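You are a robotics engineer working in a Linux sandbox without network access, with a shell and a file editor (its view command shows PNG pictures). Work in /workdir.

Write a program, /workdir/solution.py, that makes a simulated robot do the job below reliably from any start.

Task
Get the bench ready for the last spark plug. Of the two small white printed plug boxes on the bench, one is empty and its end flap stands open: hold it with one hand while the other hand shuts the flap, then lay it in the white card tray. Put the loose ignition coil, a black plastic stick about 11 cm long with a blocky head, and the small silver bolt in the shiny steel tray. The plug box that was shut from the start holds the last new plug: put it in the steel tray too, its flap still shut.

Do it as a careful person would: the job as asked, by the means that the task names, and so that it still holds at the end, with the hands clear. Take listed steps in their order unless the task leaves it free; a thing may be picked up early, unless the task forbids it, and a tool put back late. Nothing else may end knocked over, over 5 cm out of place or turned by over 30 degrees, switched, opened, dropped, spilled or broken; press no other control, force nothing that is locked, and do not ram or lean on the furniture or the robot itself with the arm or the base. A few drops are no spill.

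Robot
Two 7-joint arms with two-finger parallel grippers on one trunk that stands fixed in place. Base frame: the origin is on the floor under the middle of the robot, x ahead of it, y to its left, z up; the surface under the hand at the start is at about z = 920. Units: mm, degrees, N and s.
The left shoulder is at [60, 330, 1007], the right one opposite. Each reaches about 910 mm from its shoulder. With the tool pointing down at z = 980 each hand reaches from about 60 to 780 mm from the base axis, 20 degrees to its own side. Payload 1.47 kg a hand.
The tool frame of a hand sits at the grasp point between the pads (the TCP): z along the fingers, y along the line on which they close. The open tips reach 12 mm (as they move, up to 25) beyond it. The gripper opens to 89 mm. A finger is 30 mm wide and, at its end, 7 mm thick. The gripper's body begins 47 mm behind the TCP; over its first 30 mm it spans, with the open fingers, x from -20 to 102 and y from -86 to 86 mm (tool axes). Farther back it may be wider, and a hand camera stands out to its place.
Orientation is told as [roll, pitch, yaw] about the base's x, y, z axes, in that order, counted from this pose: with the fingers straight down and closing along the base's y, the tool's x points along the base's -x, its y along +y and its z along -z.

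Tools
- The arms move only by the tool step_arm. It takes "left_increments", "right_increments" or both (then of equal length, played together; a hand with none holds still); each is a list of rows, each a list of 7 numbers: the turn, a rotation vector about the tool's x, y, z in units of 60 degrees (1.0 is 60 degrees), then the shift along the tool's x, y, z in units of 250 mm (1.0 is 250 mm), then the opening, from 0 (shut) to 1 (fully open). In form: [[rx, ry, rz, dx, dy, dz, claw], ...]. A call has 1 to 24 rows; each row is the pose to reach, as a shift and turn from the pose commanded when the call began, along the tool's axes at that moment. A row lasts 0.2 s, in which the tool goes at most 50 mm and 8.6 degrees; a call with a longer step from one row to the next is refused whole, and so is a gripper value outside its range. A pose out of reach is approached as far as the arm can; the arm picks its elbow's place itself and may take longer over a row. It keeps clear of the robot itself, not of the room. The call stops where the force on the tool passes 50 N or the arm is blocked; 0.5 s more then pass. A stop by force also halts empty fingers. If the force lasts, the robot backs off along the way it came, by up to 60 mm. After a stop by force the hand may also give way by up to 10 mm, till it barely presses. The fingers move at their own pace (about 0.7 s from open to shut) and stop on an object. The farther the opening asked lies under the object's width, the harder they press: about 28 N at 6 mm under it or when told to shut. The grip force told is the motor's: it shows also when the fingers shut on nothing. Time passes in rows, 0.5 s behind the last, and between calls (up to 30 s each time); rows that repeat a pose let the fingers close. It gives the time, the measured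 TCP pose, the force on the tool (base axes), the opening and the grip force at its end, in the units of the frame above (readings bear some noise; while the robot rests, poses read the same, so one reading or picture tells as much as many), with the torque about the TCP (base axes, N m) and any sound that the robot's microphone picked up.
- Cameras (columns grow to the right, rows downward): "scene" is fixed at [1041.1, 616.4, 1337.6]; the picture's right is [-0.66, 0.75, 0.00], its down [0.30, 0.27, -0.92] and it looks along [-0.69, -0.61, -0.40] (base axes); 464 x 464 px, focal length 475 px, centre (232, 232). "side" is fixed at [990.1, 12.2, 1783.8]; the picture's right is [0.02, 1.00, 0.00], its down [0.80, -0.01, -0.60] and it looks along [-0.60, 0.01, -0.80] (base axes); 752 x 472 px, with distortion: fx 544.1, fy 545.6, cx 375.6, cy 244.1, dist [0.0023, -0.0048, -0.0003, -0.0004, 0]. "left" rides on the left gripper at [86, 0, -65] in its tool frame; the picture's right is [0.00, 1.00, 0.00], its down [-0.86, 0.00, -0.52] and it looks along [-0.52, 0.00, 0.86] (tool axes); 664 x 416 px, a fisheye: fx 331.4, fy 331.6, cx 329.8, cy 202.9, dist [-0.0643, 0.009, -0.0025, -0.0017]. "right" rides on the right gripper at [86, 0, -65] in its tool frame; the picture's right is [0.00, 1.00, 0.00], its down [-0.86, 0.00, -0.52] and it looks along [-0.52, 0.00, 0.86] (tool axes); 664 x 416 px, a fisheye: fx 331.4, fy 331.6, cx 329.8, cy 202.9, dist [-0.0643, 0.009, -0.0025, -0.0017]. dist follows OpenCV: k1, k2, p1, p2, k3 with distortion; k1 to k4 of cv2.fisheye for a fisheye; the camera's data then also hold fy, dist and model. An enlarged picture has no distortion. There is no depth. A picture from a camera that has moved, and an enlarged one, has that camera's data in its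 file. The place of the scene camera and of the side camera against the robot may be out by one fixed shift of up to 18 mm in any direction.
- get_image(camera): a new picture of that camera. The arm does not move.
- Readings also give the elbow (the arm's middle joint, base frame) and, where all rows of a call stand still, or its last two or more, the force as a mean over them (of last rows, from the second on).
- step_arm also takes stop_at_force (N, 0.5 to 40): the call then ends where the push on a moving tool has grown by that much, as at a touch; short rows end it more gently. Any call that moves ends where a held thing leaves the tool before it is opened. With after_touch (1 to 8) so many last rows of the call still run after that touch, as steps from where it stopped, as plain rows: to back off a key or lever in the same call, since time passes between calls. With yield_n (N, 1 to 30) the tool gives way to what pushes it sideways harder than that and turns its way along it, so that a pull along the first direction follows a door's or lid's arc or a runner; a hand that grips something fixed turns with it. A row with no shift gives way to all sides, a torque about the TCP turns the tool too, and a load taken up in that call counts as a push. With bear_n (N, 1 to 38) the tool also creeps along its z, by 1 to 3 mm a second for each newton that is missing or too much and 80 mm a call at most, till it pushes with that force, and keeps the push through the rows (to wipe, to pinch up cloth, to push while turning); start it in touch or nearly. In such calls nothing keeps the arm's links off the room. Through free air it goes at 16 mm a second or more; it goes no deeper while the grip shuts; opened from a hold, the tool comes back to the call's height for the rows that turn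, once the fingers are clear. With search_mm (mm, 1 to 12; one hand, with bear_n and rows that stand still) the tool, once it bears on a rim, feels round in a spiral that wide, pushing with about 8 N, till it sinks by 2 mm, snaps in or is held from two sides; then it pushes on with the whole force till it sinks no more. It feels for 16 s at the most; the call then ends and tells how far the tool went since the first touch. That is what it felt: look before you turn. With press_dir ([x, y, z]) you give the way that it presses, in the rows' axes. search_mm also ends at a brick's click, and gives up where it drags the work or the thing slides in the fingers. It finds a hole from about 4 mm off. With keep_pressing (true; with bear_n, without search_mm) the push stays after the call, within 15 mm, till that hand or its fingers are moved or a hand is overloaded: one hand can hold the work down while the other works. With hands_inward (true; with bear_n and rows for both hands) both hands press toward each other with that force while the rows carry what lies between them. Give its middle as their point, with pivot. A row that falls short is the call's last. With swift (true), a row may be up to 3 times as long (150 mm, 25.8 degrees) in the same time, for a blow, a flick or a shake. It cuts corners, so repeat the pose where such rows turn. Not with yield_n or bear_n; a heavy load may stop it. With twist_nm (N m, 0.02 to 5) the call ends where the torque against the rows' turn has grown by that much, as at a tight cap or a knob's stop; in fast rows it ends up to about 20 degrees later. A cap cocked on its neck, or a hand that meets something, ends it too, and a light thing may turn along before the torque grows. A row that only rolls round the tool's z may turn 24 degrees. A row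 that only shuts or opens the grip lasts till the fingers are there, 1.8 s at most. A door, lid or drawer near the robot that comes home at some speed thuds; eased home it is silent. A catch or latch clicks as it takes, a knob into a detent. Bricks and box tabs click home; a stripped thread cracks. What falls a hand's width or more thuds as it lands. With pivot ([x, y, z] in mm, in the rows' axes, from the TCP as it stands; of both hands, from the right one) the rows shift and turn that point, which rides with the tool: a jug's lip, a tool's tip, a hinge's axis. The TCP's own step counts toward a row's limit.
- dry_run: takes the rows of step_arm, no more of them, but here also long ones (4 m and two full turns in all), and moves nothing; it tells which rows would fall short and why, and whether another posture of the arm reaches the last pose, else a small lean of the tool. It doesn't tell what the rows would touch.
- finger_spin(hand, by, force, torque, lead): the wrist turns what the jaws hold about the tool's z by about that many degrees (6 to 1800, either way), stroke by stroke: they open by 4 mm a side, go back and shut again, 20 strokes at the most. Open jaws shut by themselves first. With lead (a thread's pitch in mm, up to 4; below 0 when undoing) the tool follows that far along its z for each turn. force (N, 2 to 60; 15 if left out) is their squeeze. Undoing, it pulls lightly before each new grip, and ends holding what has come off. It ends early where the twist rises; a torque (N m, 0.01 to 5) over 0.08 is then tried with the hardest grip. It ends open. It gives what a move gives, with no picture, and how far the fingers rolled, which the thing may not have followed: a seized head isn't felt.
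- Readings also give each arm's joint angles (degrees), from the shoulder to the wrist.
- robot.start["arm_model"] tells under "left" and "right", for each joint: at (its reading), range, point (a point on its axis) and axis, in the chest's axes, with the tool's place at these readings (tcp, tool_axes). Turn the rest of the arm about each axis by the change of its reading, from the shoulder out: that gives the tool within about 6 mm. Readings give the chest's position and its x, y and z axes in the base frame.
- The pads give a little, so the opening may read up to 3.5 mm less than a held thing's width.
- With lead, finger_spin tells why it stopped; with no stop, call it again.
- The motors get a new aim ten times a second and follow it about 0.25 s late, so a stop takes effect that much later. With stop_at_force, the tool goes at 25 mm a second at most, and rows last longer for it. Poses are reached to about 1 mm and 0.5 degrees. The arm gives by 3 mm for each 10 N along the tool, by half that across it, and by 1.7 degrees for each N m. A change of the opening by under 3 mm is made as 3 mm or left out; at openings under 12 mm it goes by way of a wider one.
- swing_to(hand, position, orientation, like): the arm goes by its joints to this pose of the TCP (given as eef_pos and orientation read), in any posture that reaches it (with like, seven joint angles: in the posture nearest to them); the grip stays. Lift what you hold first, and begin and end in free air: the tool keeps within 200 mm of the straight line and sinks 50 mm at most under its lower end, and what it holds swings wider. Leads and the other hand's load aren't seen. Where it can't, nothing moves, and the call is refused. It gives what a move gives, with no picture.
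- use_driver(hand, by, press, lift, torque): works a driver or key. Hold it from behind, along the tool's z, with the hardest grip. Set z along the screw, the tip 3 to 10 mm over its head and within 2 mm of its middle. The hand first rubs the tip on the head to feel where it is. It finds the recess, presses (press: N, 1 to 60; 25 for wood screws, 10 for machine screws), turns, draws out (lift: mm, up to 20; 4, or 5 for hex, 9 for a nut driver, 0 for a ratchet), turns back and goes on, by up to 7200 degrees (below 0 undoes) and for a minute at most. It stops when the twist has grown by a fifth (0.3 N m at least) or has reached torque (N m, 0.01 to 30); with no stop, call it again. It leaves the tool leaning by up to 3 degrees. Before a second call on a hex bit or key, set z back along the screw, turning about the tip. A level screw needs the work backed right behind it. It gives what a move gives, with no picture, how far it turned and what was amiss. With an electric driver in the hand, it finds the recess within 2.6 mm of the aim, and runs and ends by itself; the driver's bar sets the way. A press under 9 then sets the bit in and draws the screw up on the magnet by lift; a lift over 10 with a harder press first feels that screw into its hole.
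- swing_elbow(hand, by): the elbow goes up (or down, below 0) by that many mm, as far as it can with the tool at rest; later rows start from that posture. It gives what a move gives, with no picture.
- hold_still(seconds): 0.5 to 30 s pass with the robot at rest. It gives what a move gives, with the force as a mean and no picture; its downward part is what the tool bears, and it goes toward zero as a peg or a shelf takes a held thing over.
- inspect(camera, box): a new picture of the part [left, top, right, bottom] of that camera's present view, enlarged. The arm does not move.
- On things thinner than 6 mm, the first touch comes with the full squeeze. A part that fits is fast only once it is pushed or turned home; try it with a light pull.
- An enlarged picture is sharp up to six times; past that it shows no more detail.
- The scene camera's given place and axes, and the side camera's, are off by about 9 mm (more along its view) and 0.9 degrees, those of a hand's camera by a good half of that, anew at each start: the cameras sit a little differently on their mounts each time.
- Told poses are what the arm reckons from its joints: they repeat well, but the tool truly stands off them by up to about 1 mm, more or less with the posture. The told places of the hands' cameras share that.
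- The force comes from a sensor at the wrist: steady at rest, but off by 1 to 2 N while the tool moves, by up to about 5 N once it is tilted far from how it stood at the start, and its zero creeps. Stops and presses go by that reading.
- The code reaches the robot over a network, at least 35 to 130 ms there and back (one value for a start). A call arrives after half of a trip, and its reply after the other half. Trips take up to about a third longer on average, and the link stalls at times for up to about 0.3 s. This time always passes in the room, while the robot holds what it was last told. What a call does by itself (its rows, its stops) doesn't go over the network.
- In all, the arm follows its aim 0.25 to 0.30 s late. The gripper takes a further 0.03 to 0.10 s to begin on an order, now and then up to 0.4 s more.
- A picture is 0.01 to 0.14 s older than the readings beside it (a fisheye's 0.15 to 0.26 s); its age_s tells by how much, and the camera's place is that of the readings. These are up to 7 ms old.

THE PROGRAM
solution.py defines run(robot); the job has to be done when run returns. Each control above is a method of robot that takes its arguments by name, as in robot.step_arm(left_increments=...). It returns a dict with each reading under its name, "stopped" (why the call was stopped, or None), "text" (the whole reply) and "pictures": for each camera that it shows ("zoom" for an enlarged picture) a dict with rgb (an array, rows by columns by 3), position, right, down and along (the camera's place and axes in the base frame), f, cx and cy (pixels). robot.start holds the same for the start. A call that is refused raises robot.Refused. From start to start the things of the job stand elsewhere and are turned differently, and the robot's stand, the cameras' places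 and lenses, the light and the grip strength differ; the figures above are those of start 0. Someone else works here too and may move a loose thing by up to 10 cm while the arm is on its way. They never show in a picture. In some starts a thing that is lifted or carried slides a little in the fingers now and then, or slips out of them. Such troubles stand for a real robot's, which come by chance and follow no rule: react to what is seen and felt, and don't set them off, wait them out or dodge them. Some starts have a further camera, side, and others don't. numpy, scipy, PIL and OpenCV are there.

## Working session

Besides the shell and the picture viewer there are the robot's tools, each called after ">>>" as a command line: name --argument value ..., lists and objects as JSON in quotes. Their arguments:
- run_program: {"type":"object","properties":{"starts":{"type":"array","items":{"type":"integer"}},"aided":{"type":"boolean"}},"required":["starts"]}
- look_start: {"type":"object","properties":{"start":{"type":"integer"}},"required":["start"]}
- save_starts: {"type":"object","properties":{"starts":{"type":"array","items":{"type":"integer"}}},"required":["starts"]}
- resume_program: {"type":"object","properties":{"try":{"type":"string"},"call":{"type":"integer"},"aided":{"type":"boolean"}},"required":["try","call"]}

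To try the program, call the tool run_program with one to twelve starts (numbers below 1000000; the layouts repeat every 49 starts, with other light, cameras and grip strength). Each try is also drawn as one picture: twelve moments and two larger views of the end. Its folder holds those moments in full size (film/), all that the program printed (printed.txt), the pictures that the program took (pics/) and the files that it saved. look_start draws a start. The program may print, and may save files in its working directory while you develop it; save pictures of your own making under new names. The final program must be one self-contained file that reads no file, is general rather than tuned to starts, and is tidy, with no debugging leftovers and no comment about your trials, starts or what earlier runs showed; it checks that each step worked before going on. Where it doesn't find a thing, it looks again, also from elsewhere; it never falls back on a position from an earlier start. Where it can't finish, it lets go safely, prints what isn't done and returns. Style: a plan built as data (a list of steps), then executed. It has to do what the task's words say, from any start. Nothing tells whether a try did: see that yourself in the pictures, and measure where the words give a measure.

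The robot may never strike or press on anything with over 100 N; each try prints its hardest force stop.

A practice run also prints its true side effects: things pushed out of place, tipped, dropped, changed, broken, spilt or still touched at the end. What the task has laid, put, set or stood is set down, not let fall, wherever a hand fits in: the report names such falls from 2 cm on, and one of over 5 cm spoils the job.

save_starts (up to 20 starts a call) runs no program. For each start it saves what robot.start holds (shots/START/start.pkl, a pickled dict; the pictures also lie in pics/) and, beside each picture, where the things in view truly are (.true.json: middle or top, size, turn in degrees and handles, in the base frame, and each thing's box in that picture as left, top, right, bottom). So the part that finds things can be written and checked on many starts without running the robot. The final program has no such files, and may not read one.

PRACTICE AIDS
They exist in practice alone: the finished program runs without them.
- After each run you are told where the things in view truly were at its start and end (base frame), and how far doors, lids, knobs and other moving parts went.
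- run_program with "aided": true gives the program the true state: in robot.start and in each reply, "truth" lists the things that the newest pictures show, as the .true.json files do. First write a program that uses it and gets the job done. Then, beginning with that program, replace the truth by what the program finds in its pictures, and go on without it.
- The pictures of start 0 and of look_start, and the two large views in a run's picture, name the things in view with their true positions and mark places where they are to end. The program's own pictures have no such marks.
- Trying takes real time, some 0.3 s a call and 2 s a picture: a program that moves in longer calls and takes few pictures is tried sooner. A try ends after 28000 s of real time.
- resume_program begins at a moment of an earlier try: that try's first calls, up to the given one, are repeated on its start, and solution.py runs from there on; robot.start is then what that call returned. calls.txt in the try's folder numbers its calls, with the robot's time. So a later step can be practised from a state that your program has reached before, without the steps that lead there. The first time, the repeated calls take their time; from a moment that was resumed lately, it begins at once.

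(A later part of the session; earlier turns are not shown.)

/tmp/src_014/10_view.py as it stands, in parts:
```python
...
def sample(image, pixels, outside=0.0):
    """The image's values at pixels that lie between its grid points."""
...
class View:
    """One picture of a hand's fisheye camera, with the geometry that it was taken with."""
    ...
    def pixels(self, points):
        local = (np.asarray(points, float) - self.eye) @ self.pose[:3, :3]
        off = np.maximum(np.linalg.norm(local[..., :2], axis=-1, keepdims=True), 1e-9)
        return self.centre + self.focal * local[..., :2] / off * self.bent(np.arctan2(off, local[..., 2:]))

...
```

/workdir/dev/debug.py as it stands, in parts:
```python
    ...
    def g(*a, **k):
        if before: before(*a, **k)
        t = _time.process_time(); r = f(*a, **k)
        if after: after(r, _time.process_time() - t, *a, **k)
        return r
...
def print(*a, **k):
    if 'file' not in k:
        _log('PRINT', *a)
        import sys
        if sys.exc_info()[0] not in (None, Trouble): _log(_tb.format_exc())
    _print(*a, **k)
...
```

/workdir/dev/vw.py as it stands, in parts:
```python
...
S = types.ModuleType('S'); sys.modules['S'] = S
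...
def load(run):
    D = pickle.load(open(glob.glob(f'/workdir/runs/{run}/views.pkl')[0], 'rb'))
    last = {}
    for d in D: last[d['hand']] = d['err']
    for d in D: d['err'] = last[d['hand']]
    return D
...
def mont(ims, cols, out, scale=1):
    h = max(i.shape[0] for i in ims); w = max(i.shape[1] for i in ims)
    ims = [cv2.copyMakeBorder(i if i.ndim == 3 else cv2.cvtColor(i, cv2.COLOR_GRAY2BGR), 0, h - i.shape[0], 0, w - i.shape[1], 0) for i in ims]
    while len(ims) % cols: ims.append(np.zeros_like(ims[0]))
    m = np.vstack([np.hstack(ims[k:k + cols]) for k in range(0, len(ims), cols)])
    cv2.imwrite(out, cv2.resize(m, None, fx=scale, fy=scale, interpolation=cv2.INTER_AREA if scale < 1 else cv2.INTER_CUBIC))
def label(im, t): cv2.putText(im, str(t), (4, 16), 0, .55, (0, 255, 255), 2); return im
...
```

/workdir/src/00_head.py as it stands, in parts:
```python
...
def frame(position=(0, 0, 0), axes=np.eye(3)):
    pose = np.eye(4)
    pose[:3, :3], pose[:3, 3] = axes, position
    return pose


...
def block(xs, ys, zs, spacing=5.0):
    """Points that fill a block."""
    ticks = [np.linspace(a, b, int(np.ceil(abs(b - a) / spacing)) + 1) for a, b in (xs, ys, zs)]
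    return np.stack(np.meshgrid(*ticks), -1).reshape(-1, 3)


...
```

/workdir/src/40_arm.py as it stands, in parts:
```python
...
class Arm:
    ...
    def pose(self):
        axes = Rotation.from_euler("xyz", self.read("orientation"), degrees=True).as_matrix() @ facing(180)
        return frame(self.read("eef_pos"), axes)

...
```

View /tmp/m.png

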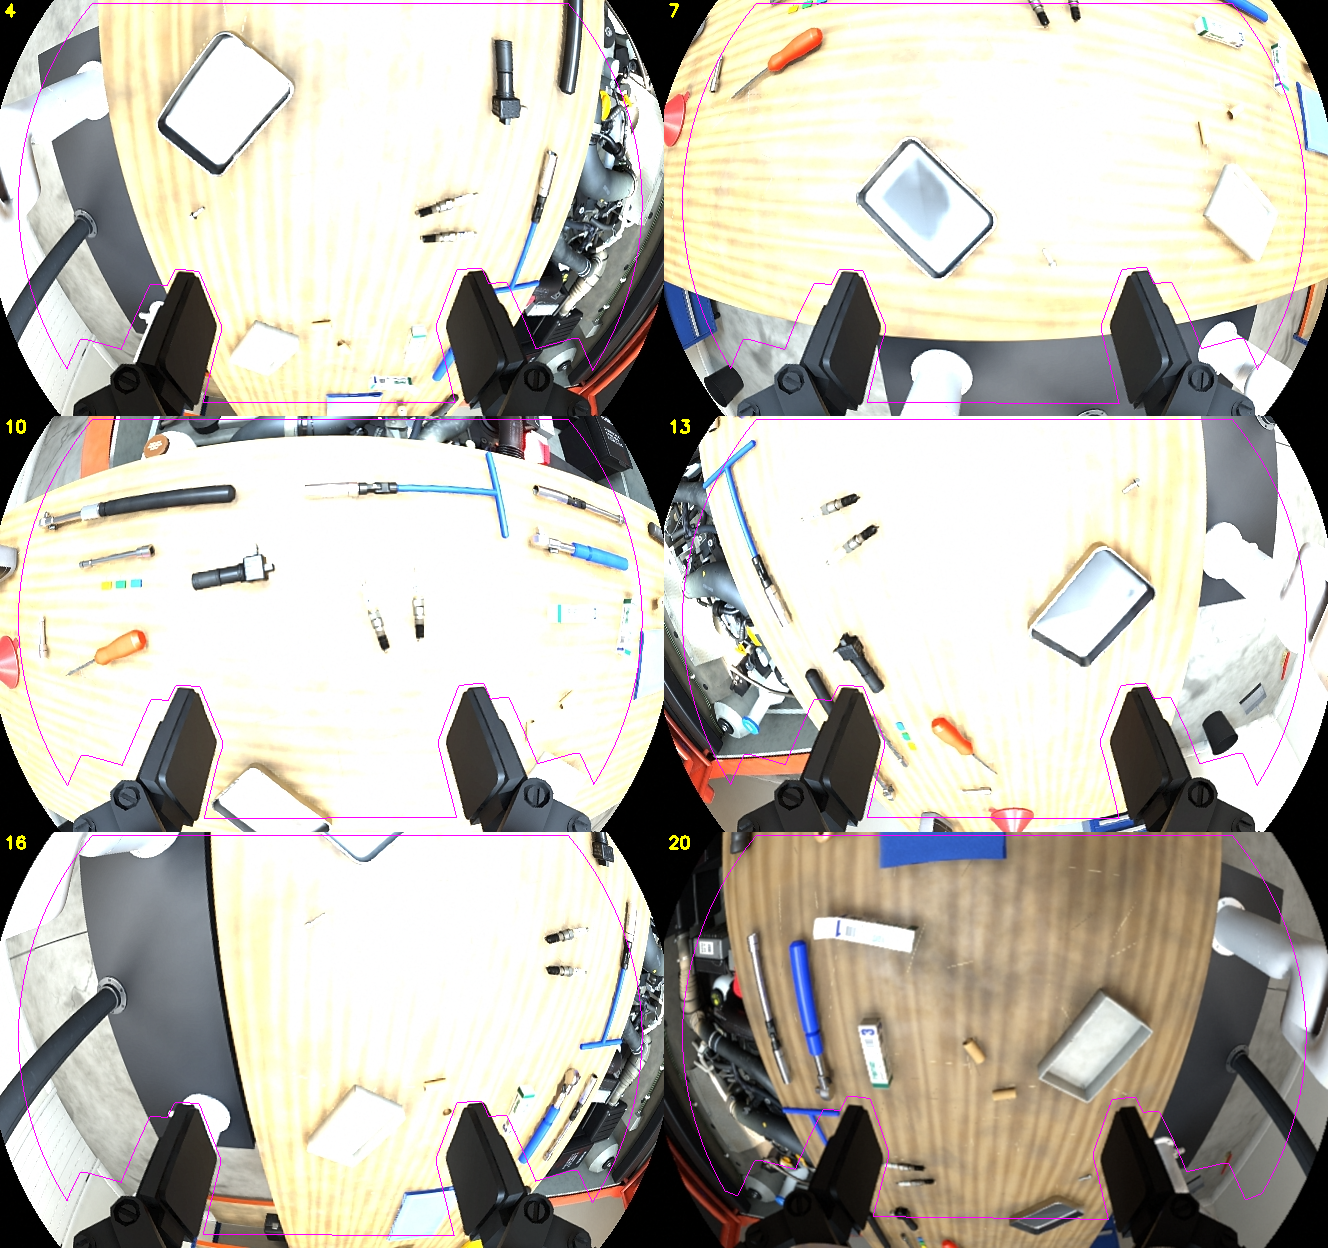

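```bash
cd /workdir && ls shots | wc -l; python3 - <<'E'
import sys; sys.path.insert(0,'dev')
from vw import *
import os
rows=[]
def stat(pic):
    rgb=np.asarray(pic['rgb'])
    v=S.View.__new__(S.View)
    v.told=S.frame(pic['position'],np.c_[pic['right'],pic['down'],pic['along']]); v.pose=v.told; v.eye=v.pose[:3,3]
    v.focal=np.array([pic['f'],pic.get('fy',pic['f'])]); v.centre=np.array([pic['cx'],pic['cy']]); v.bend=pic['dist']
    sp=S.block((300,750),(-500,500),(920,920),8); px=v.pixels(sp)
    ok=(px[:,0]>120)&(px[:,0]<540)&(px[:,1]>5)&(px[:,1]<250)
    c=S.sample(rgb.astype('f4'),px[ok])
    if not len(c): return None
    return np.median(c,0), (c.min(1)>250).mean(), (c.max(1)>252).mean()
for s in sorted(map(int,os.listdir('shots'))):
    st=pickle.load(open(f'shots/{s}/start.pkl','rb'))
    print(s,*[f"{h}:{(r[0].astype(int).tolist(),round(r[1],2),round(r[2],2)) if (r:=stat(st['pictures'][h])) else None}" for h in ('left','right')])
for run in sorted(os.listdir('runs')):
    if run[:3] in('016','017'):
        D=load(run); out=[]
        for h in ('left','right'):
            d=[d for d in D if d['hand']==h][0]; p=dict(d); p['rgb']=cv2.imdecode(d['rgb'],1); r=stat(p)
            out.append(f"{h}:{(r[0].astype(int).tolist(),round(r[1],2),round(r[2],2)) if r else None}")
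        print(run,*out)
E
```

```text
60
0 left:([196, 175, 145], np.float64(0.0), np.float64(0.01)) right:([178, 159, 138], np.float64(0.02), np.float64(0.06))
1 left:([146, 133, 111], np.float64(0.0), np.float64(0.0)) right:([137, 117, 94], np.float64(0.0), np.float64(0.0))
2 left:([183, 173, 156], np.float64(0.0), np.float64(0.01)) right:([161, 148, 129], np.float64(0.0), np.float64(0.0))
3 left:([175, 161, 131], np.float64(0.0), np.float64(0.0)) right:([206, 172, 139], np.float64(0.01), np.float64(0.09))
4 left:([195, 174, 147], np.float64(0.0), np.float64(0.0)) right:([176, 159, 135], np.float64(0.0), np.float64(0.0))
5 left:([131, 113, 89], np.float64(0.0), np.float64(0.0)) right:([160, 138, 105], np.float64(0.01), np.float64(0.01))
6 left:([112, 93, 71], np.float64(0.0), np.float64(0.0)) right:([123, 98, 72], np.float64(0.0), np.float64(0.0))
7 left:([179, 149, 119], np.float64(0.0), np.float64(0.01)) right:([146, 125, 98], np.float64(0.0), np.float64(0.0))
8 left:([138, 122, 107], np.float64(0.0), np.float64(0.0)) right:([138, 128, 113], np.float64(0.0), np.float64(0.0))
9 left:([141, 118, 87], np.float64(0.0), np.float64(0.0)) right:([143, 124, 96], np.float64(0.0), np.float64(0.0))
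10 left:([175, 158, 134], np.float64(0.0), np.float64(0.01)) right:([184, 158, 132], np.float64(0.02), np.float64(0.02))
11 left:([149, 141, 121], np.float64(0.0), np.float64(0.0)) right:([145, 133, 109], np.float64(0.0), np.float64(0.0))
12 left:([173, 151, 119], np.float64(0.0), np.float64(0.0)) right:([183, 153, 118], np.float64(0.07), np.float64(0.09))
13 left:([141, 125, 102], np.float64(0.0), np.float64(0.01)) right:([133, 116, 90], np.float64(0.0), np.float64(0.01))
14 left:([177, 157, 127], np.float64(0.01), np.float64(0.01)) right:([154, 130, 102], np.float64(0.01), np.float64(0.01))
15 left:([197, 172, 135], np.float64(0.0), np.float64(0.0)) right:([165, 138, 111], np.float64(0.0), np.float64(0.0))
16 left:([174, 152, 122], np.float64(0.0), np.float64(0.0)) right:([188, 162, 130], np.float64(0.03), np.float64(0.04))
17 left:([219, 201, 170], np.float64(0.09), np.float64(0.14)) right:([181, 157, 128], np.float64(0.0), np.float64(0.0))
18 left:([135, 111, 85], np.float64(0.0), np.float64(0.0)) right:([146, 130, 105], np.float64(0.0), np.float64(0.0))
19 left:([154, 138, 113], np.float64(0.02), np.float64(0.08)) right:([142, 130, 105], np.float64(0.0), np.float64(0.0))
20 left:([123, 116, 99], np.float64(0.0), np.float64(0.0)) right:([124, 112, 95], np.float64(0.0), np.float64(0.0))
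21 left:([130, 116, 95], np.float64(0.0), np.float64(0.06)) right:([126, 117, 99], np.float64(0.0), np.float64(0.01))
22 left:([149, 135, 114], np.float64(0.0), np.float64(0.0)) right:([170, 153, 129], np.float64(0.0), np.float64(0.02))
23 left:([122, 108, 83], np.float64(0.0), np.float64(0.0)) right:([166, 148, 114], np.float64(0.0), np.float64(0.0))
24 left:([170, 145, 120], np.float64(0.0), np.float64(0.0)) right:([158, 133, 108], np.float64(0.0), np.float64(0.0))
25 left:([129, 122, 103], np.float64(0.0), np.float64(0.0)) right:([139, 125, 104], np.float64(0.0), np.float64(0.0))
26 left:([143, 123, 92], np.float64(0.0), np.float64(0.0)) right:([131, 118, 91], np.float64(0.0), np.float64(0.0))
27 left:([226, 205, 175], np.float64(0.1), np.float64(0.16)) right:([177, 161, 135], np.float64(0.0), np.float64(0.0))
28 left:([161, 132, 103], np.float64(0.01), np.float64(0.01)) right:([142, 120, 93], np.float64(0.0), np.float64(0.0))
29 left:([155, 141, 112], np.float64(0.0), np.float64(0.02)) right:([158, 139, 110], np.float64(0.0), np.float64(0.0))
30 left:([209, 185, 157], np.float64(0.06), np.float64(0.08)) right:([173, 155, 132], np.float64(0.0), np.float64(0.04))
31 left:([184, 165, 133], np.float64(0.02), np.float64(0.03)) right:([151, 137, 118], np.float64(0.0), np.float64(0.01))
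32 left:([138, 126, 103], np.float64(0.0), np.float64(0.0)) right:([166, 145, 120], np.float64(0.0), np.float64(0.0))
33 left:([158, 137, 113], np.float64(0.0), np.float64(0.0)) right:([171, 150, 124], np.float64(0.0), np.float64(0.0))
34 left:([136, 120, 94], np.float64(0.0), np.float64(0.0)) right:([139, 116, 92], np.float64(0.0), np.float64(0.01))
35 left:([166, 145, 112], np.float64(0.0), np.float64(0.0)) right:([150, 138, 114], np.float64(0.0), np.float64(0.0))
36 left:([127, 112, 90], np.float64(0.0), np.float64(0.0)) right:([124, 116, 98], np.float64(0.0), np.float64(0.0))
37 left:([151, 132, 107], np.float64(0.0), np.float64(0.0)) right:([127, 112, 91], np.float64(0.0), np.float64(0.0))
38 left:([242, 233, 207], np.float64(0.14), np.float64(0.37)) right:([224, 213, 185], np.float64(0.05), np.float64(0.2))
39 left:([153, 133, 109], np.float64(0.0), np.float64(0.0)) right:([130, 115, 94], np.float64(0.0), np.float64(0.0))
40 left:([142, 120, 88], np.float64(0.0), np.float64(0.0)) right:([136, 119, 89], np.float64(0.0), np.float64(0.0))
41 left:([153, 139, 109], np.float64(0.0), np.float64(0.0)) right:([142, 120, 93], np.float64(0.0), np.float64(0.0))
42 left:([161, 140, 112], np.float64(0.0), np.float64(0.0)) right:([151, 126, 95], np.float64(0.0), np.float64(0.0))
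43 left:([184, 166, 134], np.float64(0.0), np.float64(0.01)) right:([148, 130, 103], np.float64(0.0), np.float64(0.0))
44 left:([203, 182, 146], np.float64(0.02), np.float64(0.02)) right:([157, 145, 115], np.float64(0.0), np.float64(0.0))
45 left:([188, 168, 129], np.float64(0.04), np.float64(0.05)) right:([179, 157, 123], np.float64(0.01), np.float64(0.03))
46 left:([124, 104, 76], np.float64(0.0), np.float64(0.0)) right:([113, 97, 75], np.float64(0.0), np.float64(0.0))
47 left:([155, 131, 109], np.float64(0.0), np.float64(0.0)) right:([130, 112, 91], np.float64(0.0), np.float64(0.0))
48 left:([160, 137, 107], np.float64(0.0), np.float64(0.01)) right:([138, 122, 101], np.float64(0.0), np.float64(0.0))
49 left:([187, 162, 126], np.float64(0.0), np.float64(0.01)) right:([146, 134, 108], np.float64(0.0), np.float64(0.01))
50 left:([124, 104, 75], np.float64(0.0), np.float64(0.0)) right:([130, 107, 77], np.float64(0.0), np.float64(0.0))
51 left:([167, 151, 122], np.float64(0.0), np.float64(0.01)) right:([144, 122, 94], np.float64(0.0), np.float64(0.0))
52 left:([147, 133, 111], np.float64(0.0), np.float64(0.0)) right:([149, 134, 115], np.float64(0.01), np.float64(0.01))
53 left:([167, 144, 114], np.float64(0.0), np.float64(0.0)) right:([146, 131, 106], np.float64(0.0), np.float64(0.0))
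54 left:([160, 145, 119], np.float64(0.0), np.float64(0.0)) right:([152, 132, 107], np.float64(0.01), np.float64(0.01))
55 left:([188, 177, 151], np.float64(0.03), np.float64(0.04)) right:([172, 158, 134], np.float64(0.0), np.float64(0.0))
56 left:([118, 103, 80], np.float64(0.0), np.float64(0.0)) right:([117, 102, 82], np.float64(0.0), np.float64(0.0))
57 left:([143, 125, 96], np.float64(0.0), np.float64(0.0)) right:([137, 115, 93], np.float64(0.0), np.float64(0.0))
58 left:([184, 156, 116], np.float64(0.0), np.float64(0.0)) right:([198, 176, 140], np.float64(0.04), np.float64(0.05))
59 left:([165, 134, 101], np.float64(0.0), np.float64(0.0)) right:([171, 141, 105], np.float64(0.01), np.float64(0.01))
016_start102 left:([193, 178, 153], np.float64(0.0), np.float64(0.04)) right:([165, 152, 131], np.float64(0.0), np.float64(0.0))
016_start103 left:([161, 142, 113], np.float64(0.0), np.float64(0.0)) right:([133, 116, 94], np.float64(0.0), np.float64(0.0))
016_start104 left:([153, 141, 118], np.float64(0.0), np.float64(0.0)) right:([153, 137, 123], np.float64(0.0), np.float64(0.0))
016_start105 left:([186, 160, 129], np.float64(0.01), np.float64(0.02)) right:([158, 142, 123], np.float64(0.0), np.float64(0.01))
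016_start107 left:([254, 233, 188], np.float64(0.02), np.float64(0.72)) right:([203, 175, 140], np.float64(0.04), np.float64(0.05))
016_start108 left:([164, 142, 115], np.float64(0.0), np.float64(0.0)) right:([184, 165, 139], np.float64(0.04), np.float64(0.05))
016_start109 left:([180, 158, 129], np.float64(0.0), np.float64(0.0)) right:([177, 155, 124], np.float64(0.0), np.float64(0.01))
016_start111 left:([176, 152, 121], np.float64(0.0), np.float64(0.0)) right:([152, 136, 109], np.float64(0.0), np.float64(0.01))
016_start112 left:([185, 163, 127], np.float64(0.0), np.float64(0.0)) right:([172, 146, 111], np.float64(0.0), np.float64(0.0))
016_start113 left:([172, 156, 131], np.float64(0.0), np.float64(0.0)) right:([150, 134, 116], np.float64(0.0), np.float64(0.0))
016_start114 left:([160, 146, 119], np.float64(0.0), np.float64(0.0)) right:([171, 149, 119], np.float64(0.02), np.float64(0.02))
016_start115 left:([173, 157, 129], np.float64(0.07), np.float64(0.09)) right:([151, 136, 112], np.float64(0.0), np.float64(0.0))
017_start116 left:([172, 147, 116], np.float64(0.0), np.float64(0.0)) right:([131, 119, 99], np.float64(0.0), np.float64(0.0))
017_start117 left:([170, 151, 124], np.float64(0.0), np.float64(0.03)) right:([157, 147, 130], np.float64(0.0), np.float64(0.0))
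017_start118 left:([254, 254, 254], np.float64(0.8), np.float64(0.95)) right:([185, 161, 131], np.float64(0.03), np.float64(0.03))
017_start119 left:([176, 160, 135], np.float64(0.07), np.float64(0.07)) right:([148, 134, 112], np.float64(0.02), np.float64(0.03))
017_start121 left:([184, 160, 122], np.float64(0.0), np.float64(0.0)) right:([136, 115, 84], np.float64(0.0), np.float64(0.0))
017_start122 left:([208, 178, 144], np.float64(0.04), np.float64(0.04)) right:([182, 161, 136], np.float64(0.02), np.float64(0.03))
```

```bash
cd /workdir && python3 - <<'E'
import sys; sys.path.insert(0,'dev')
from vw import *
for run in ['017_start118','016_start107','016_start102','017_start122']:
    D=load(run)
    for h in ('left','right'):
        out=[]
        for d in [d for d in D if d['hand']==h][:22]:
            im=cv2.imdecode(d['rgb'],1); g=im.mean(-1); rr,cc=np.indices(g.shape); m=np.hypot(rr-208,cc-332)<320
            out.append(f"{d['n']}:{g[m].mean():.0f}/{np.median(g[20:250,150:510]):.0f}")
        print(run,h,*out)
D=load('017_start118'); E7=load('016_start107')
ims=[label(cv2.imdecode(d['rgb'],1)[...,::-1].copy(),d['hand']+str(d['n'])) for d in D[:2]+E7[:4]]
mont(ims,2,'/tmp/m.png',0.8)
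E
```

```text
017_start118 left 0:210/255 4:199/253 7:215/254 10:221/255 13:212/255 16:195/253 48:215/248 54:215/247 100:202/254 103:222/255 106:217/255 109:212/255 112:200/254 132:199/254 135:216/254 138:223/255 141:206/253 144:201/255 164:197/251 167:218/255 170:211/250 173:205/251
017_start118 right 0:126/153 20:124/156 23:119/144 26:121/149 29:118/151 32:113/148 35:100/119 38:109/113 62:120/135 70:115/138 72:108/129 75:113/138 78:113/140 81:124/150 88:134/156 95:120/145 116:116/150 119:132/160 122:114/143 125:111/147 128:109/142 148:118/151
016_start107 left 0:182/220 4:187/242 7:145/189 10:171/211 13:191/242 42:161/201 48:163/204 64:174/196 67:172/187 74:187/247 81:178/226 84:166/210 87:139/164 90:149/193 93:152/175 96:170/220 99:164/210 102:152/191 105:181/231 122:163/213 125:135/157 128:150/197
016_start107 right 0:139/167 17:135/177 20:106/140 23:129/160 26:121/157 29:144/167 32:136/144 52:131/152 59:131/162 109:133/175 112:118/154 115:129/160 118:130/170 147:147/193 150:113/152 153:126/155 156:134/171 173:134/175 176:116/156 179:127/157 182:137/177 196:153/203
016_start102 left 0:141/179 4:141/177 7:127/157 10:138/165 13:139/172 41:134/148 47:132/146 63:124/142 66:114/125 74:123/134 81:133/152 84:153/186 87:141/160 94:137/139 101:132/135 104:136/159 107:130/159 114:148/168 121:137/162 124:139/151
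016_start102 right 0:125/149 17:113/140 20:99/114 23:117/136 26:100/125 29:121/139 32:120/105 51:134/152 58:130/152 128:126/148
017_start122 left 0:139/180 4:151/190 7:118/143 10:109/126 13:136/169 16:141/189 47:128/138 53:120/129 78:126/147 81:124/143 92:131/151 95:149/170 98:129/160 101:125/153 104:121/141 111:138/150 119:147/169 122:154/184 125:143/169 132:136/148 139:149/158 142:119/149
017_start122 right 0:128/161 20:128/162 23:109/130 26:113/139 29:131/165 32:139/183 35:134/154 38:130/144 57:147/167 64:157/185 67:136/167 70:135/174 73:143/175 170:113/146 173:105/125 176:111/139 179:136/173 182:131/171 202:140/179 205:107/129 208:116/141 211:130/165
```

View /tmp/m.png

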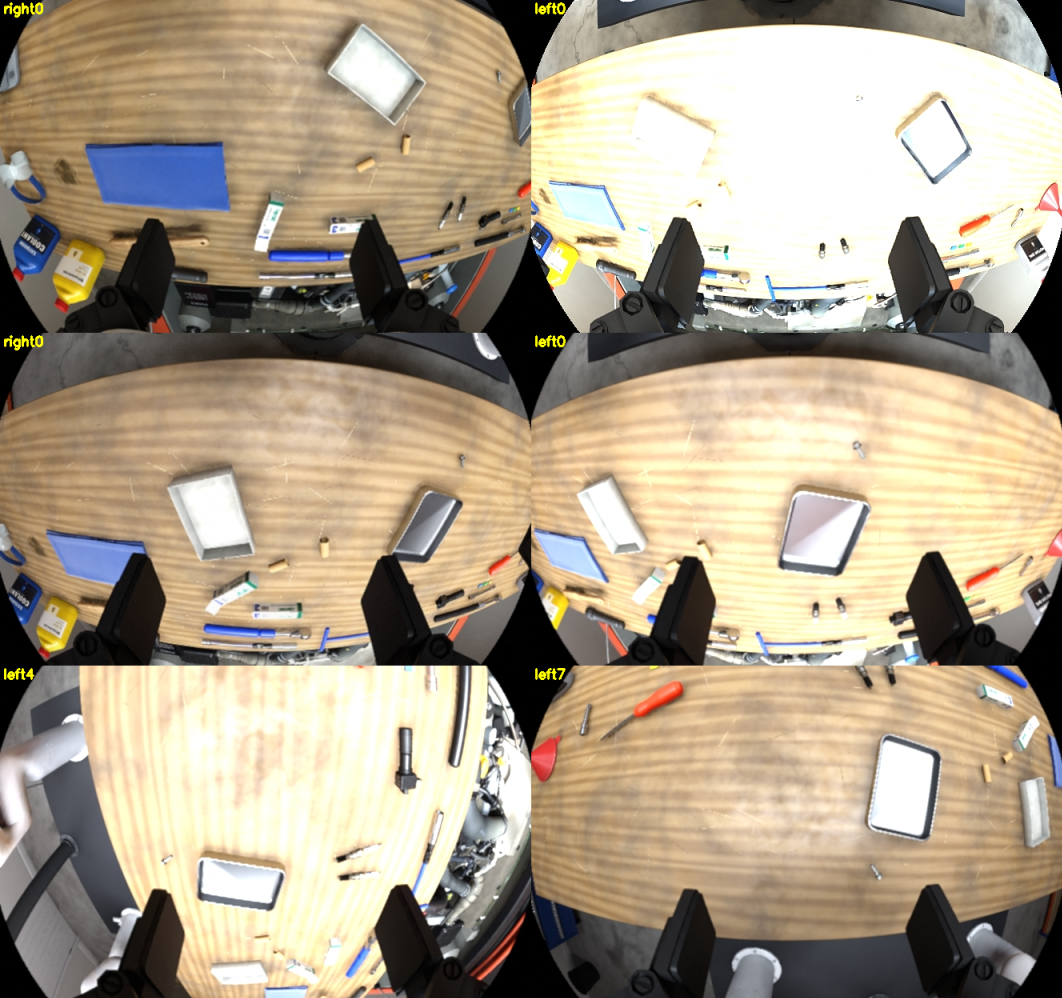

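```bash
cd /workdir && for s in 116 117; do echo "#### $s"; dev/L 017_start$s 50 400 | cut -c1-210 | grep -v "spot card tray M\|^.\{12\}grasp.*XXX" | head -75; done
```

```text
#### 116
[ 54 123.7] mouth 0.00 [(16.6, [468, 70, 1017]), (-0, [469, 68, 1015])]
[ 54 123.7] ===== lay the empty box in the card tray
[ 57 127] set_down empty box tool (301.3,-79.3,950.4 h-59) thing (286.9,-55.3,936.0 h121)
[ 59 129.9] INJECT empty box hover depth 45 (287.9,-56.3,973.8 h121)
[ 60 131.5] PRINT Trying to lay the empty box in the card tray: the empty box is not between the fingers.
[ 60 131.5] ===== lay the empty box in the card tray
[ 64 135.3] spot empty box NOT SEEN true [288, -57, 936] y121.0 t0 [[-0.37, -0.42]]  0.5s
[ 67 139.9] spot empty box NOT SEEN true [288, -57, 936] y121.0 t0 [[-0.37]]  0.4s
[ 70 143.8] spot empty box NOT SEEN true [288, -57, 936] y121.0 t0 [[]]  0.3s
[ 73 148.9] spot empty box NOT SEEN true [288, -57, 936] y121.0 t0 [[-0.28, -0.38]]  0.4s
[ 73 148.9] spot empty box NOT SEEN true [288, -57, 936] y121.0 t0 [[]]  0.3s
[ 73 148.9] INTRAY empty box M0.72* e0.56 m0.81 in0.94 ar0.02 seen1.00 (288.3,-57.6,936.0 h121) true [288, -57, 936] y121.0 t0 [[0.72, 0.3, 0.23, 0.18, 0.06]] 1.5s
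[ 73 148.9] ===== put the coil in the steel tray
[ 73 148.9] grasp coil left along 3 flip 0 lean 0 roll 0 skew 0 open 37 crowd 0.0 onward 0.9 0.3s
[ 78 159.8] spot coil M0.84* e0.70 m0.76 in0.93 ar0.03 seen1.00 (698,336.7,932.0 h99) true [707, 339, 932] y-82.0 t89 [[0.84, -0.09, -0.15]]  0.6s
[ 78 159.8] grasp coil left along 3 flip 0 lean 0 roll 0 skew 0 open 37 crowd 0.0 onward 0.9 0.2s
[ 81 163.2] spot coil M0.66* e0.66 m0.21 in0.97 ar0.05 seen1.00 (698,337.2,932.0 h98) true [707, 339, 932] y-82.0 t89 [[0.66, 0.18, 0.15]]  0.6s
[ 87 175.5] INJECT coil rim depth -4 (387.7,294,977.0 h83)
[ 88 177.1] PRINT Trying to put the coil in the steel tray: the coil is not between the fingers.
[ 88 177.1] ===== put the coil in the steel tray
[ 92 180.9] spot steel tray M0.75* e0.78 m0.00 in1.00 ar0.19 seen0.78 (316.9,291.9,920.0 h80) true [317, 291, 932] y-100.0 t0 [[0.75]]  0.3s
[ 92 180.9] spot coil M0.55  e0.63 m0.00 in0.99 ar0.12 seen0.85 (396.6,323.6,932.0 h92) true [387, 327, 940] y12.0 t84 [[0.55, 0.18]]  0.5s
[ 92 180.9] grasp coil left along 28 flip 180 lean 30 roll 24 skew 0 open 37 crowd 17.3 onward 3.3 3.1s
[ 95 190.9] spot steel tray M0.76* e0.79 m0.00 in1.00 ar0.13 seen0.93 (319,292.4,920.0 h80) true [317, 291, 932] y-100.0 t0 [[0.74]]  0.3s
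[ 95 190.9] spot coil M0.77* e0.62 m0.82 in0.95 ar0.04 seen1.00 (392.5,322.1,932.0 h86) true [387, 327, 940] y12.0 t84 [[0.53, 0.28]]  0.4s
[ 95 190.9] grasp coil left along 28 flip 180 lean 30 roll 24 skew 0 open 37 crowd 19.8 onward 3.3 3.3s
[ 98 197.6] spot steel tray M0.73* e0.78 m0.00 in1.00 ar0.24 seen0.66 (316.4,291.4,920.0 h80) true [317, 291, 932] y-100.0 t0 [[0.73]]  0.3s
[ 98 197.6] spot coil M0.80* e0.65 m0.76 in0.96 ar0.03 seen1.00 (394.3,323.8,932.0 h89) true [387, 327, 940] y12.0 t84 [[0.53, -0.28]]  0.4s
[103 206.7] PRINT Trying to put the coil in the steel tray: the coil is not between the fingers.
[103 206.7] ===== put the coil in the steel tray
[107 210.9] spot steel tray M0.75* e0.79 m0.00 in1.00 ar0.18 seen0.87 (319.2,291.4,920.0 h80) true [317, 290, 932] y-100.0 t0 [[0.74]]  0.3s
[107 210.9] spot coil M0.63* e0.50 m0.66 in0.96 ar0.03 seen1.00 (396.2,329.6,932.0 h93) true [388, 330, 940] y13.0 t84 [[0.53]]  0.4s
[107 210.9] grasp coil left along 28 flip 180 lean 30 roll 24 skew 0 open 37 crowd 5.1 onward 3.1 3.3s
[109 216.5] spot steel tray M0.75* e0.79 m0.00 in1.00 ar0.18 seen0.87 (319.2,291.6,920.0 h80) true [317, 290, 932] y-100.0 t0 [[0.74]]  0.3s
[109 216.5] spot coil M0.77* e0.61 m0.82 in0.94 ar0.04 seen1.00 (393,326.3,932.0 h87) true [388, 330, 940] y13.0 t84 [[0.53]]  0.4s
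[109 216.5] grasp coil left along 28 flip 180 lean 30 roll 24 skew 0 open 37 crowd 10.2 onward 3.1 3.4s
[112 223.8] spot steel tray M0.72* e0.77 m0.00 in1.00 ar0.26 seen0.66 (315.8,290.7,920.0 h80) true [317, 290, 932] y-100.0 t0 [[0.72]]  0.3s
[112 223.8] spot coil M0.79* e0.65 m0.75 in0.97 ar0.04 seen1.00 (394.3,327.5,932.0 h91) true [388, 330, 940] y13.0 t84 [[0.56, -0.31]]  0.6s
[120 236.9] spot steel tray M0.71* e0.78 m0.00 in1.00 ar0.37 seen0.68 (265.2,268.3,920.0 h70) true [266, 268, 932] y-110.0 t0 [[0.71]]  0.3s
[120 236.9] PRINT Trying to put the coil in the steel tray: the steel tray is no longer where it was.
[120 236.9] ===== put the coil in the steel tray
[123 239.7] spot steel tray M0.73* e0.83 m0.00 in0.91 ar0.32 seen0.45 (265.3,267.3,920.0 h70) true [266, 268, 932] y-110.0 t0 [[0.72]]  0.3s
[123 239.7] set_down coil tool (297.1,288.7,961.5 h-110 pitch30 roll0) thing (282.3,248.3,935.5 h70)
[130 250.7] spot steel tray M0.77* e0.80 m0.00 in1.00 ar0.16 seen1.00 (265.7,268.4,920.0 h70) true [266, 268, 932] y-110.0 t0 [[0.77]] ['coil'] 0.3s
[130 250.7] spot coil M0.19  e0.21 m0.13 in0.93 ar0.02 seen1.00 (282.5,249,935.5 h70) true [270, 253, 936] y69.0 t89 [[]]  0.3s
[130 250.7] ===== put the bolt in the steel tray
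[130 250.7] grasp bolt left along -4 flip 180 lean 0 roll 16 skew 0 open 21 crowd 0.0 onward 1.2 1.1s
[133 256] spot steel tray M0.70* e0.75 m0.00 in1.00 ar0.25 seen0.94 (265.5,267.5,920.0 h70) true [266, 268, 932] y-110.0 t0 [[0.7]] ['coil'] 0.3s
[133 256] spot bolt M0.59* e0.61 m0.00 in0.99 ar0.02 seen1.00 (306.2,154.7,924.5 h32) true [305, 154, 925] y-90.0 t81 [[0.58, -0.02]]  0.4s
[133 256] grasp bolt left along -4 flip 180 lean 0 roll 16 skew 0 open 21 crowd 0.0 onward 1.2 0.9s
[136 260] spot steel tray M0.68* e0.73 m0.00 in1.00 ar0.28 seen0.91 (265.6,267.4,920.0 h70) true [266, 268, 932] y-110.0 t0 [[0.68]] ['coil'] 0.3s
[136 260] spot bolt M0.62* e0.65 m0.00 in0.98 ar0.02 seen1.00 (305.2,153.8,924.5 h32) true [305, 154, 925] y-90.0 t81 [[0.62, 0.05]]  0.5s
[139 265.8] PRINT Trying to put the bolt in the steel tray: the bolt is not between the fingers.
[139 265.8] ===== put the bolt in the steel tray
[140 266.8] PRINT Trying to put the bolt in the steel tray: the left arm stopped (stopped in row 3 (left hand): the held thing left the tool; the commanded pose is now the measured one).
[140 266.8] ===== put the bolt in the steel tray
[141 268] grasp bolt left along -4 flip 180 lean 0 roll 8 skew 0 open 21 crowd 0.0 onward 1.2 0.7s
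[145 272.6] spot steel tray M0.72* e0.77 m0.00 in1.00 ar0.23 seen0.88 (265.3,267.8,920.0 h70) true [266, 268, 932] y-110.0 t0 [[0.72]] ['coil'] 0.3s
[145 272.6] spot bolt M0.53* e0.57 m0.00 in0.98 ar0.02 seen1.00 (306.6,154.9,924.5 h33) true [305, 154, 925] y-91.0 t81 [[0.53, 0.12]]  0.4s
[145 272.6] grasp bolt left along -4 flip 180 lean 0 roll 0 skew 0 open 21 crowd 3.0 onward 1.2 0.6s
[148 276.6] spot steel tray M0.72* e0.78 m0.00 in1.00 ar0.29 seen0.70 (265,267.9,920.0 h70) true [266, 268, 932] y-110.0 t0 [[0.72]] ['coil'] 0.3s
[148 276.6] spot bolt M0.62* e0.65 m0.00 in0.97 ar0.02 seen1.00 (305.1,153.9,924.5 h33) true [305, 154, 925] y-91.0 t81 [[0.62, 0.07, -0.06]]  0.5s
[155 289.7] spot steel tray M0.67* e0.83 m0.00 in0.99 ar0.77 seen0.84 (266.7,267.2,920.0 h70) true [266, 268, 932] y-110.0 t0 [[0.67]] ['coil'] 0.3s
[155 289.7] set_down bolt tool (225,232.8,950.4 h-20) thing (221.3,234.2,928.0 h160)
[157 293.6] INJECT bolt descent depth 22 (220.7,234.3,949.1 h160)
[158 295.2] PRINT Trying to put the bolt in the steel tray: the bolt is not between the fingers.
[158 295.2] ===== put the bolt in the steel tray
[162 299.2] spot steel tray M0.78* e0.81 m0.00 in1.00 ar0.14 seen1.00 (266.3,267.4,920.0 h70) true [266, 268, 932] y-110.0 t0 [[0.78]] ['coil'] 0.3s
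[162 299.2] spot bolt NOT SEEN true [218, 237, 929] y27.0 t81 [[]]  0.3s
[165 302.5] spot steel tray M0.74* e0.77 m0.00 in1.00 ar0.15 seen1.00 (268,266.7,920.0 h70) true [266, 268, 932] y-110.0 t0 [[0.74]] ['coil'] 0.3s
[165 302.5] spot bolt NOT SEEN true [218, 237, 929] y27.0 t81 [[]]  0.4s
[168 306.4] spot steel tray M0.74* e0.78 m0.00 in1.00 ar0.18 seen1.00 (266.3,268.4,920.0 h70) true [266, 268, 932] y-110.0 t0 [[0.74]] ['coil'] 0.3s
[168 306.4] spot bolt NOT SEEN true [218, 237, 929] y27.0 t81 [[]]  0.3s
[171 311.4] spot steel tray M0.76* e0.77 m0.00 in1.00 ar0.05 seen1.00 (264.7,265.5,920.0 h70) true [266, 268, 932] y-110.0 t0 [[0.76]] ['coil'] 0.3s
[171 311.4] spot bolt NOT SEEN true [218, 237, 929] y27.0 t81 [[]]  0.3s
#### 117
[ 56 131.3] mouth 0.00 [(14.5, [470, 11, 1015]), (-0, [471, 8, 1014])]
[ 56 131.3] ===== lay the empty box in the card tray
[ 58 137] INJECT empty box rim depth -6 (373.3,-217.8,981.2 h-173 pitch4 roll0)
[ 59 138.6] PRINT Trying to lay the empty box in the card tray: the empty box is not between the fingers.
[ 59 138.6] ===== lay the empty box in the card tray
[ 63 142.5] spot empty box M0.75* e0.66 m0.55 in0.99 ar0.10 seen1.00 (379.7,-179.5,932.5 h-6) true [381, -180, 932] y174.0 t90 [[0.75, 0.13, 0.12]]  0.5s
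[ 63 142.5] grasp empty box right along -35 flip 0 lean 0 roll 0 skew 0 open 34 crowd 0.0 onward 0.5 1.0s
[ 66 146.9] spot empty box M0.80* e0.76 m0.45 in0.98 ar0.14 seen1.00 (379.4,-179.1,932.5 h-6) true [381, -180, 932] y174.0 t90 [[0.8, 0.32, -0.43]]  0.4s
[ 66 146.9] grasp empty box right along -35 flip 0 lean 0 roll 0 skew 0 open 34 crowd 0.0 onward 0.5 1.0s
[ 69 150.9] spot empty box M0.82* e0.83 m0.62 in0.87 ar0.26 seen1.00 (379.9,-179.7,932.5 h-6) true [381, -180, 932] y174.0 t90 [[0.82, 0.43, -0.5]]  0.5s
[ 76 161.9] set_down empty box tool (327.3,-325.4,950.4 h50) thing (349.9,-298.6,936.0 h50)
[ 83 173.4] spot empty box M0.81* e0.63 m0.95 in0.91 ar0.04 seen1.00 (350.6,-297.4,936.0 h50) true [351, -298, 936] y-130.0 t90 [[-0.22]]  0.3s
[ 83 173.4] ===== put the coil in the steel tray
[ 83 173.4] grasp coil left along 3 flip 0 lean 0 roll -16 skew 0 open 37 crowd 0.0 onward 0.2 0.3s
[ 88 183.1] spot coil M0.84* e0.73 m0.70 in0.92 ar0.04 seen1.00 (798.7,286,932.0 h100) true [807, 289, 932] y-82.0 t89 [[0.84, -0.19, -0.21]]  0.6s
[ 88 183.1] grasp coil left along 3 flip 0 lean 0 roll -16 skew 0 open 37 crowd 0.0 onward 0.2 0.2s
[ 91 186.2] spot coil M0.73* e0.73 m0.16 in0.98 ar0.04 seen1.00 (798.5,286.8,932.0 h99) true [807, 289, 932] y-82.0 t89 [[0.73, 0.07, -0.18]]  0.6s
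[ 98 199.3] spot steel tray M0.75* e0.82 m0.00 in1.00 ar0.37 seen0.72 (411,199.3,920.0 h2) true [411, 200, 932] y-178.0 t0 [[0.75, 0.34]]  0.2s
[ 98 199.3] set_down coil tool (401.1,221.4,955.1 h2) thing (398.1,221.3,935.5 h2)
[100 203.1] INJECT coil descent depth 31 (398.3,222.2,957.3 h2)
[101 204.7] PRINT Trying to put the coil in the steel tray: the coil is not between the fingers.
[101 204.7] ===== put the coil in the steel tray
[105 208.4] spot steel tray M0.71* e0.81 m0.00 in1.00 ar0.49 seen1.00 (411,199.7,920.0 h2) true [411, 200, 932] y-178.0 t0 [[0.7, 0.37]]  0.3s
[105 208.4] spot coil NOT SEEN true [400, 222, 936] y-179.0 t89 [[]]  0.3s
[108 211.6] spot steel tray M0.74* e0.79 m0.00 in1.00 ar0.26 seen1.00 (412.8,199.7,920.0 h2) true [411, 200, 932] y-178.0 t0 [[0.73, 0.04]]  0.2s
[108 211.6] spot coil NOT SEEN true [400, 222, 936] y-179.0 t89 [[]]  0.2s
[111 215.3] spot steel tray M0.76* e0.78 m0.00 in1.00 ar0.09 seen1.00 (411.4,201,920.0 h2) true [411, 200, 932] y-178.0 t0 [[0.76]]  0.3s
[111 215.3] spot coil NOT SEEN true [400, 222, 936] y-179.0 t89 [[]]  0.3s
[114 220.5] spot steel tray M0.79* e0.80 m0.00 in1.00 ar0.02 seen1.00 (410.8,198.3,920.0 h2) true [411, 200, 932] y-178.0 t0 [[0.79]]  0.3s
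[114 220.5] spot coil NOT SEEN true [400, 222, 936] y-179.0 t89 [[]]  0.3s
[114 220.5] spot coil NOT SEEN true [400, 222, 936] y-179.0 t89 [[]]  0.4s
[114 220.5] INTRAY coil M0.79* e0.64 m0.76 in0.94 ar0.02 seen1.00 (398.4,233.1,935.5 h-1) true [400, 222, 936] y-179.0 t89 [[0.79, 0.63, 0.49, 0.12]] 1.8s
[114 220.5] ===== put the bolt in the steel tray
[114 220.5] grasp bolt left along -12 flip 0 lean 0 roll 0 skew 0 open 28 crowd 0.0 onward 0.6 0.4s
[117 228.7] spot steel tray M0.75* e0.80 m0.00 in1.00 ar0.23 seen0.68 (411.2,199.6,920.0 h2) true [411, 200, 932] y-178.0 t0 [[0.75]] ['coil'] 0.3s
[117 228.7] spot bolt M0.63* e0.65 m0.00 in0.99 ar0.01 seen1.00 (405.8,103.1,924.5 h35) true [405, 103, 925] y-90.0 t81 [[0.63, 0.03, -0.35]]  0.4s
[117 228.7] grasp bolt left along -4 flip 0 lean 0 roll 0 skew 0 open 28 crowd 0.0 onward 1.1 0.3s
[120 232.3] spot bolt M0.62* e0.72 m0.00 in0.85 ar0.02 seen1.00 (404.7,102.5,924.5 h34) true [405, 103, 925] y-90.0 t81 [[0.62, -0.24, -0.33]]  0.4s
[126 244.4] INJECT bolt rim2 depth 2 (380,146,969.5 h-48)
[127 246.1] PRINT Trying to put the bolt in the steel tray: the bolt is not between the fingers.
[127 246.1] ===== put the bolt in the steel tray
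[131 249.8] spot steel tray M0.80* e0.81 m0.00 in1.00 ar0.04 seen0.95 (410.7,199.3,920.0 h2) true [411, 200, 932] y-178.0 t0 [[0.8]] ['coil'] 0.3s
[131 249.8] spot bolt NOT SEEN true [353, 186, 929] y116.0 t81 [[-0.71]]  0.3s
[134 253.3] spot steel tray M0.81* e0.83 m0.00 in1.00 ar0.09 seen0.94 (411.5,198,920.0 h2) true [411, 200, 932] y-178.0 t0 [[0.81, -0.09]] ['coil'] 0.3s
[134 253.3] spot bolt NOT SEEN true [353, 186, 929] y116.0 t81 [[-0.39]]  0.4s
[137 257.3] spot steel tray M0.72* e0.77 m0.00 in1.00 ar0.28 seen1.00 (411.6,200,920.0 h2) true [411, 200, 932] y-178.0 t0 [[0.71]] ['coil'] 0.2s
[137 257.3] spot bolt NOT SEEN true [353, 186, 929] y116.0 t81 [[-0.45, -0.52]]  0.4s
[140 262.6] spot steel tray M0.83* e0.84 m0.00 in1.00 ar0.05 seen0.95 (410.8,197.8,920.0 h2) true [411, 200, 932] y-178.0 t0 [[0.83]] ['coil'] 0.3s
[140 262.6] spot bolt NOT SEEN true [353, 186, 929] y116.0 t81 [[]]  0.3s
[140 262.6] spot bolt NOT SEEN true [353, 186, 929] y116.0 t81 [[-0.43]]  0.5s
[140 262.6] INTRAY bolt NOT SEEN true [353, 186, 929] y116.0 t81 [[0.3]] 0.2s
[140 262.6] PRINT Trying to put the bolt in the steel tray: the bolt is no longer where it was.
[140 262.6] ===== put the bolt in the steel tray
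[171 308.5] identify bolt M0.40  e0.71 m0.00 in0.58 ar0.09 seen1.00 (943.4,-527.7,924.5 h-26) true [353, 186, 929] y116.0 t81 [[0.4, 0.08, -0.13, -0.34, -0.62]] 1.8s
[171 308.5] PRINT Trying to put the bolt in the steel tray: no hand can take the bolt where it lies.
[171 308.5] ===== put the bolt in the steel tray
[171 308.5] PRINT Trying to put the bolt in the steel tray: no hand can take the bolt where it lies.
[171 308.5] ===== put the bolt in the steel tray
[171 308.5] PRINT Trying to put the bolt in the steel tray: no hand can take the bolt where it lies.
[171 308.5] ===== put the bolt in the steel tray
[171 308.5] PRINT Trying to put the bolt in the steel tray: no hand can take the bolt where it lies.
[171 308.5] ===== put the bolt in the steel tray
[171 308.5] PRINT Trying to put the bolt in the steel tray: no hand can take the bolt where it lies.
[171 308.5] ===== put the bolt in the steel tray
[171 308.5] PRINT Trying to put the bolt in the steel tray: no hand can take the bolt where it lies.
[171 308.5] ===== put the full box in the steel tray
[171 308.5] grasp full box right along 0 flip 0 lean 0 roll 8 skew 0 open 41 crowd 0.0 onward 0.5 0.2s
[174 318.2] spot full box M0.76* e0.59 m0.97 in0.88 ar0.04 seen1.00 (749.2,-199.1,932.5 h-90) true [750, -200, 932] y-90.0 t0 [[0.76, -0.03, -0.39]]  0.6s
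[174 318.2] grasp full box right along 0 flip 0 lean 0 roll 8 skew 0 open 41 crowd 0.0 onward 0.5 0.2s
[177 322] spot full box M0.91* e0.77 m0.99 in0.82 ar0.06 seen1.00 (749,-199.5,932.5 h-90) true [750, -200, 932] y-90.0 t0 [[0.91, 0.12, 0.01]]  0.5s
[184 335.8] spot steel tray M0.68* e0.77 m0.00 in1.00 ar0.43 seen0.49 (410,200,920.0 h2) true [411, 200, 932] y-178.0 t0 [[0.68, 0.22]] ['coil'] 0.3s
[184 335.8] set_down full box tool (425.8,179.6,953.0 h2) thing (425.8,179.6,936.0 h2)
[186 338.7] INJECT full box hover depth 32 (427.7,178.1,973.9 h2)
[187 340.3] PRINT Trying to put the full box in the steel tray: the full box is not between the fingers.
[187 340.3] ===== put the full box in the steel tray
```

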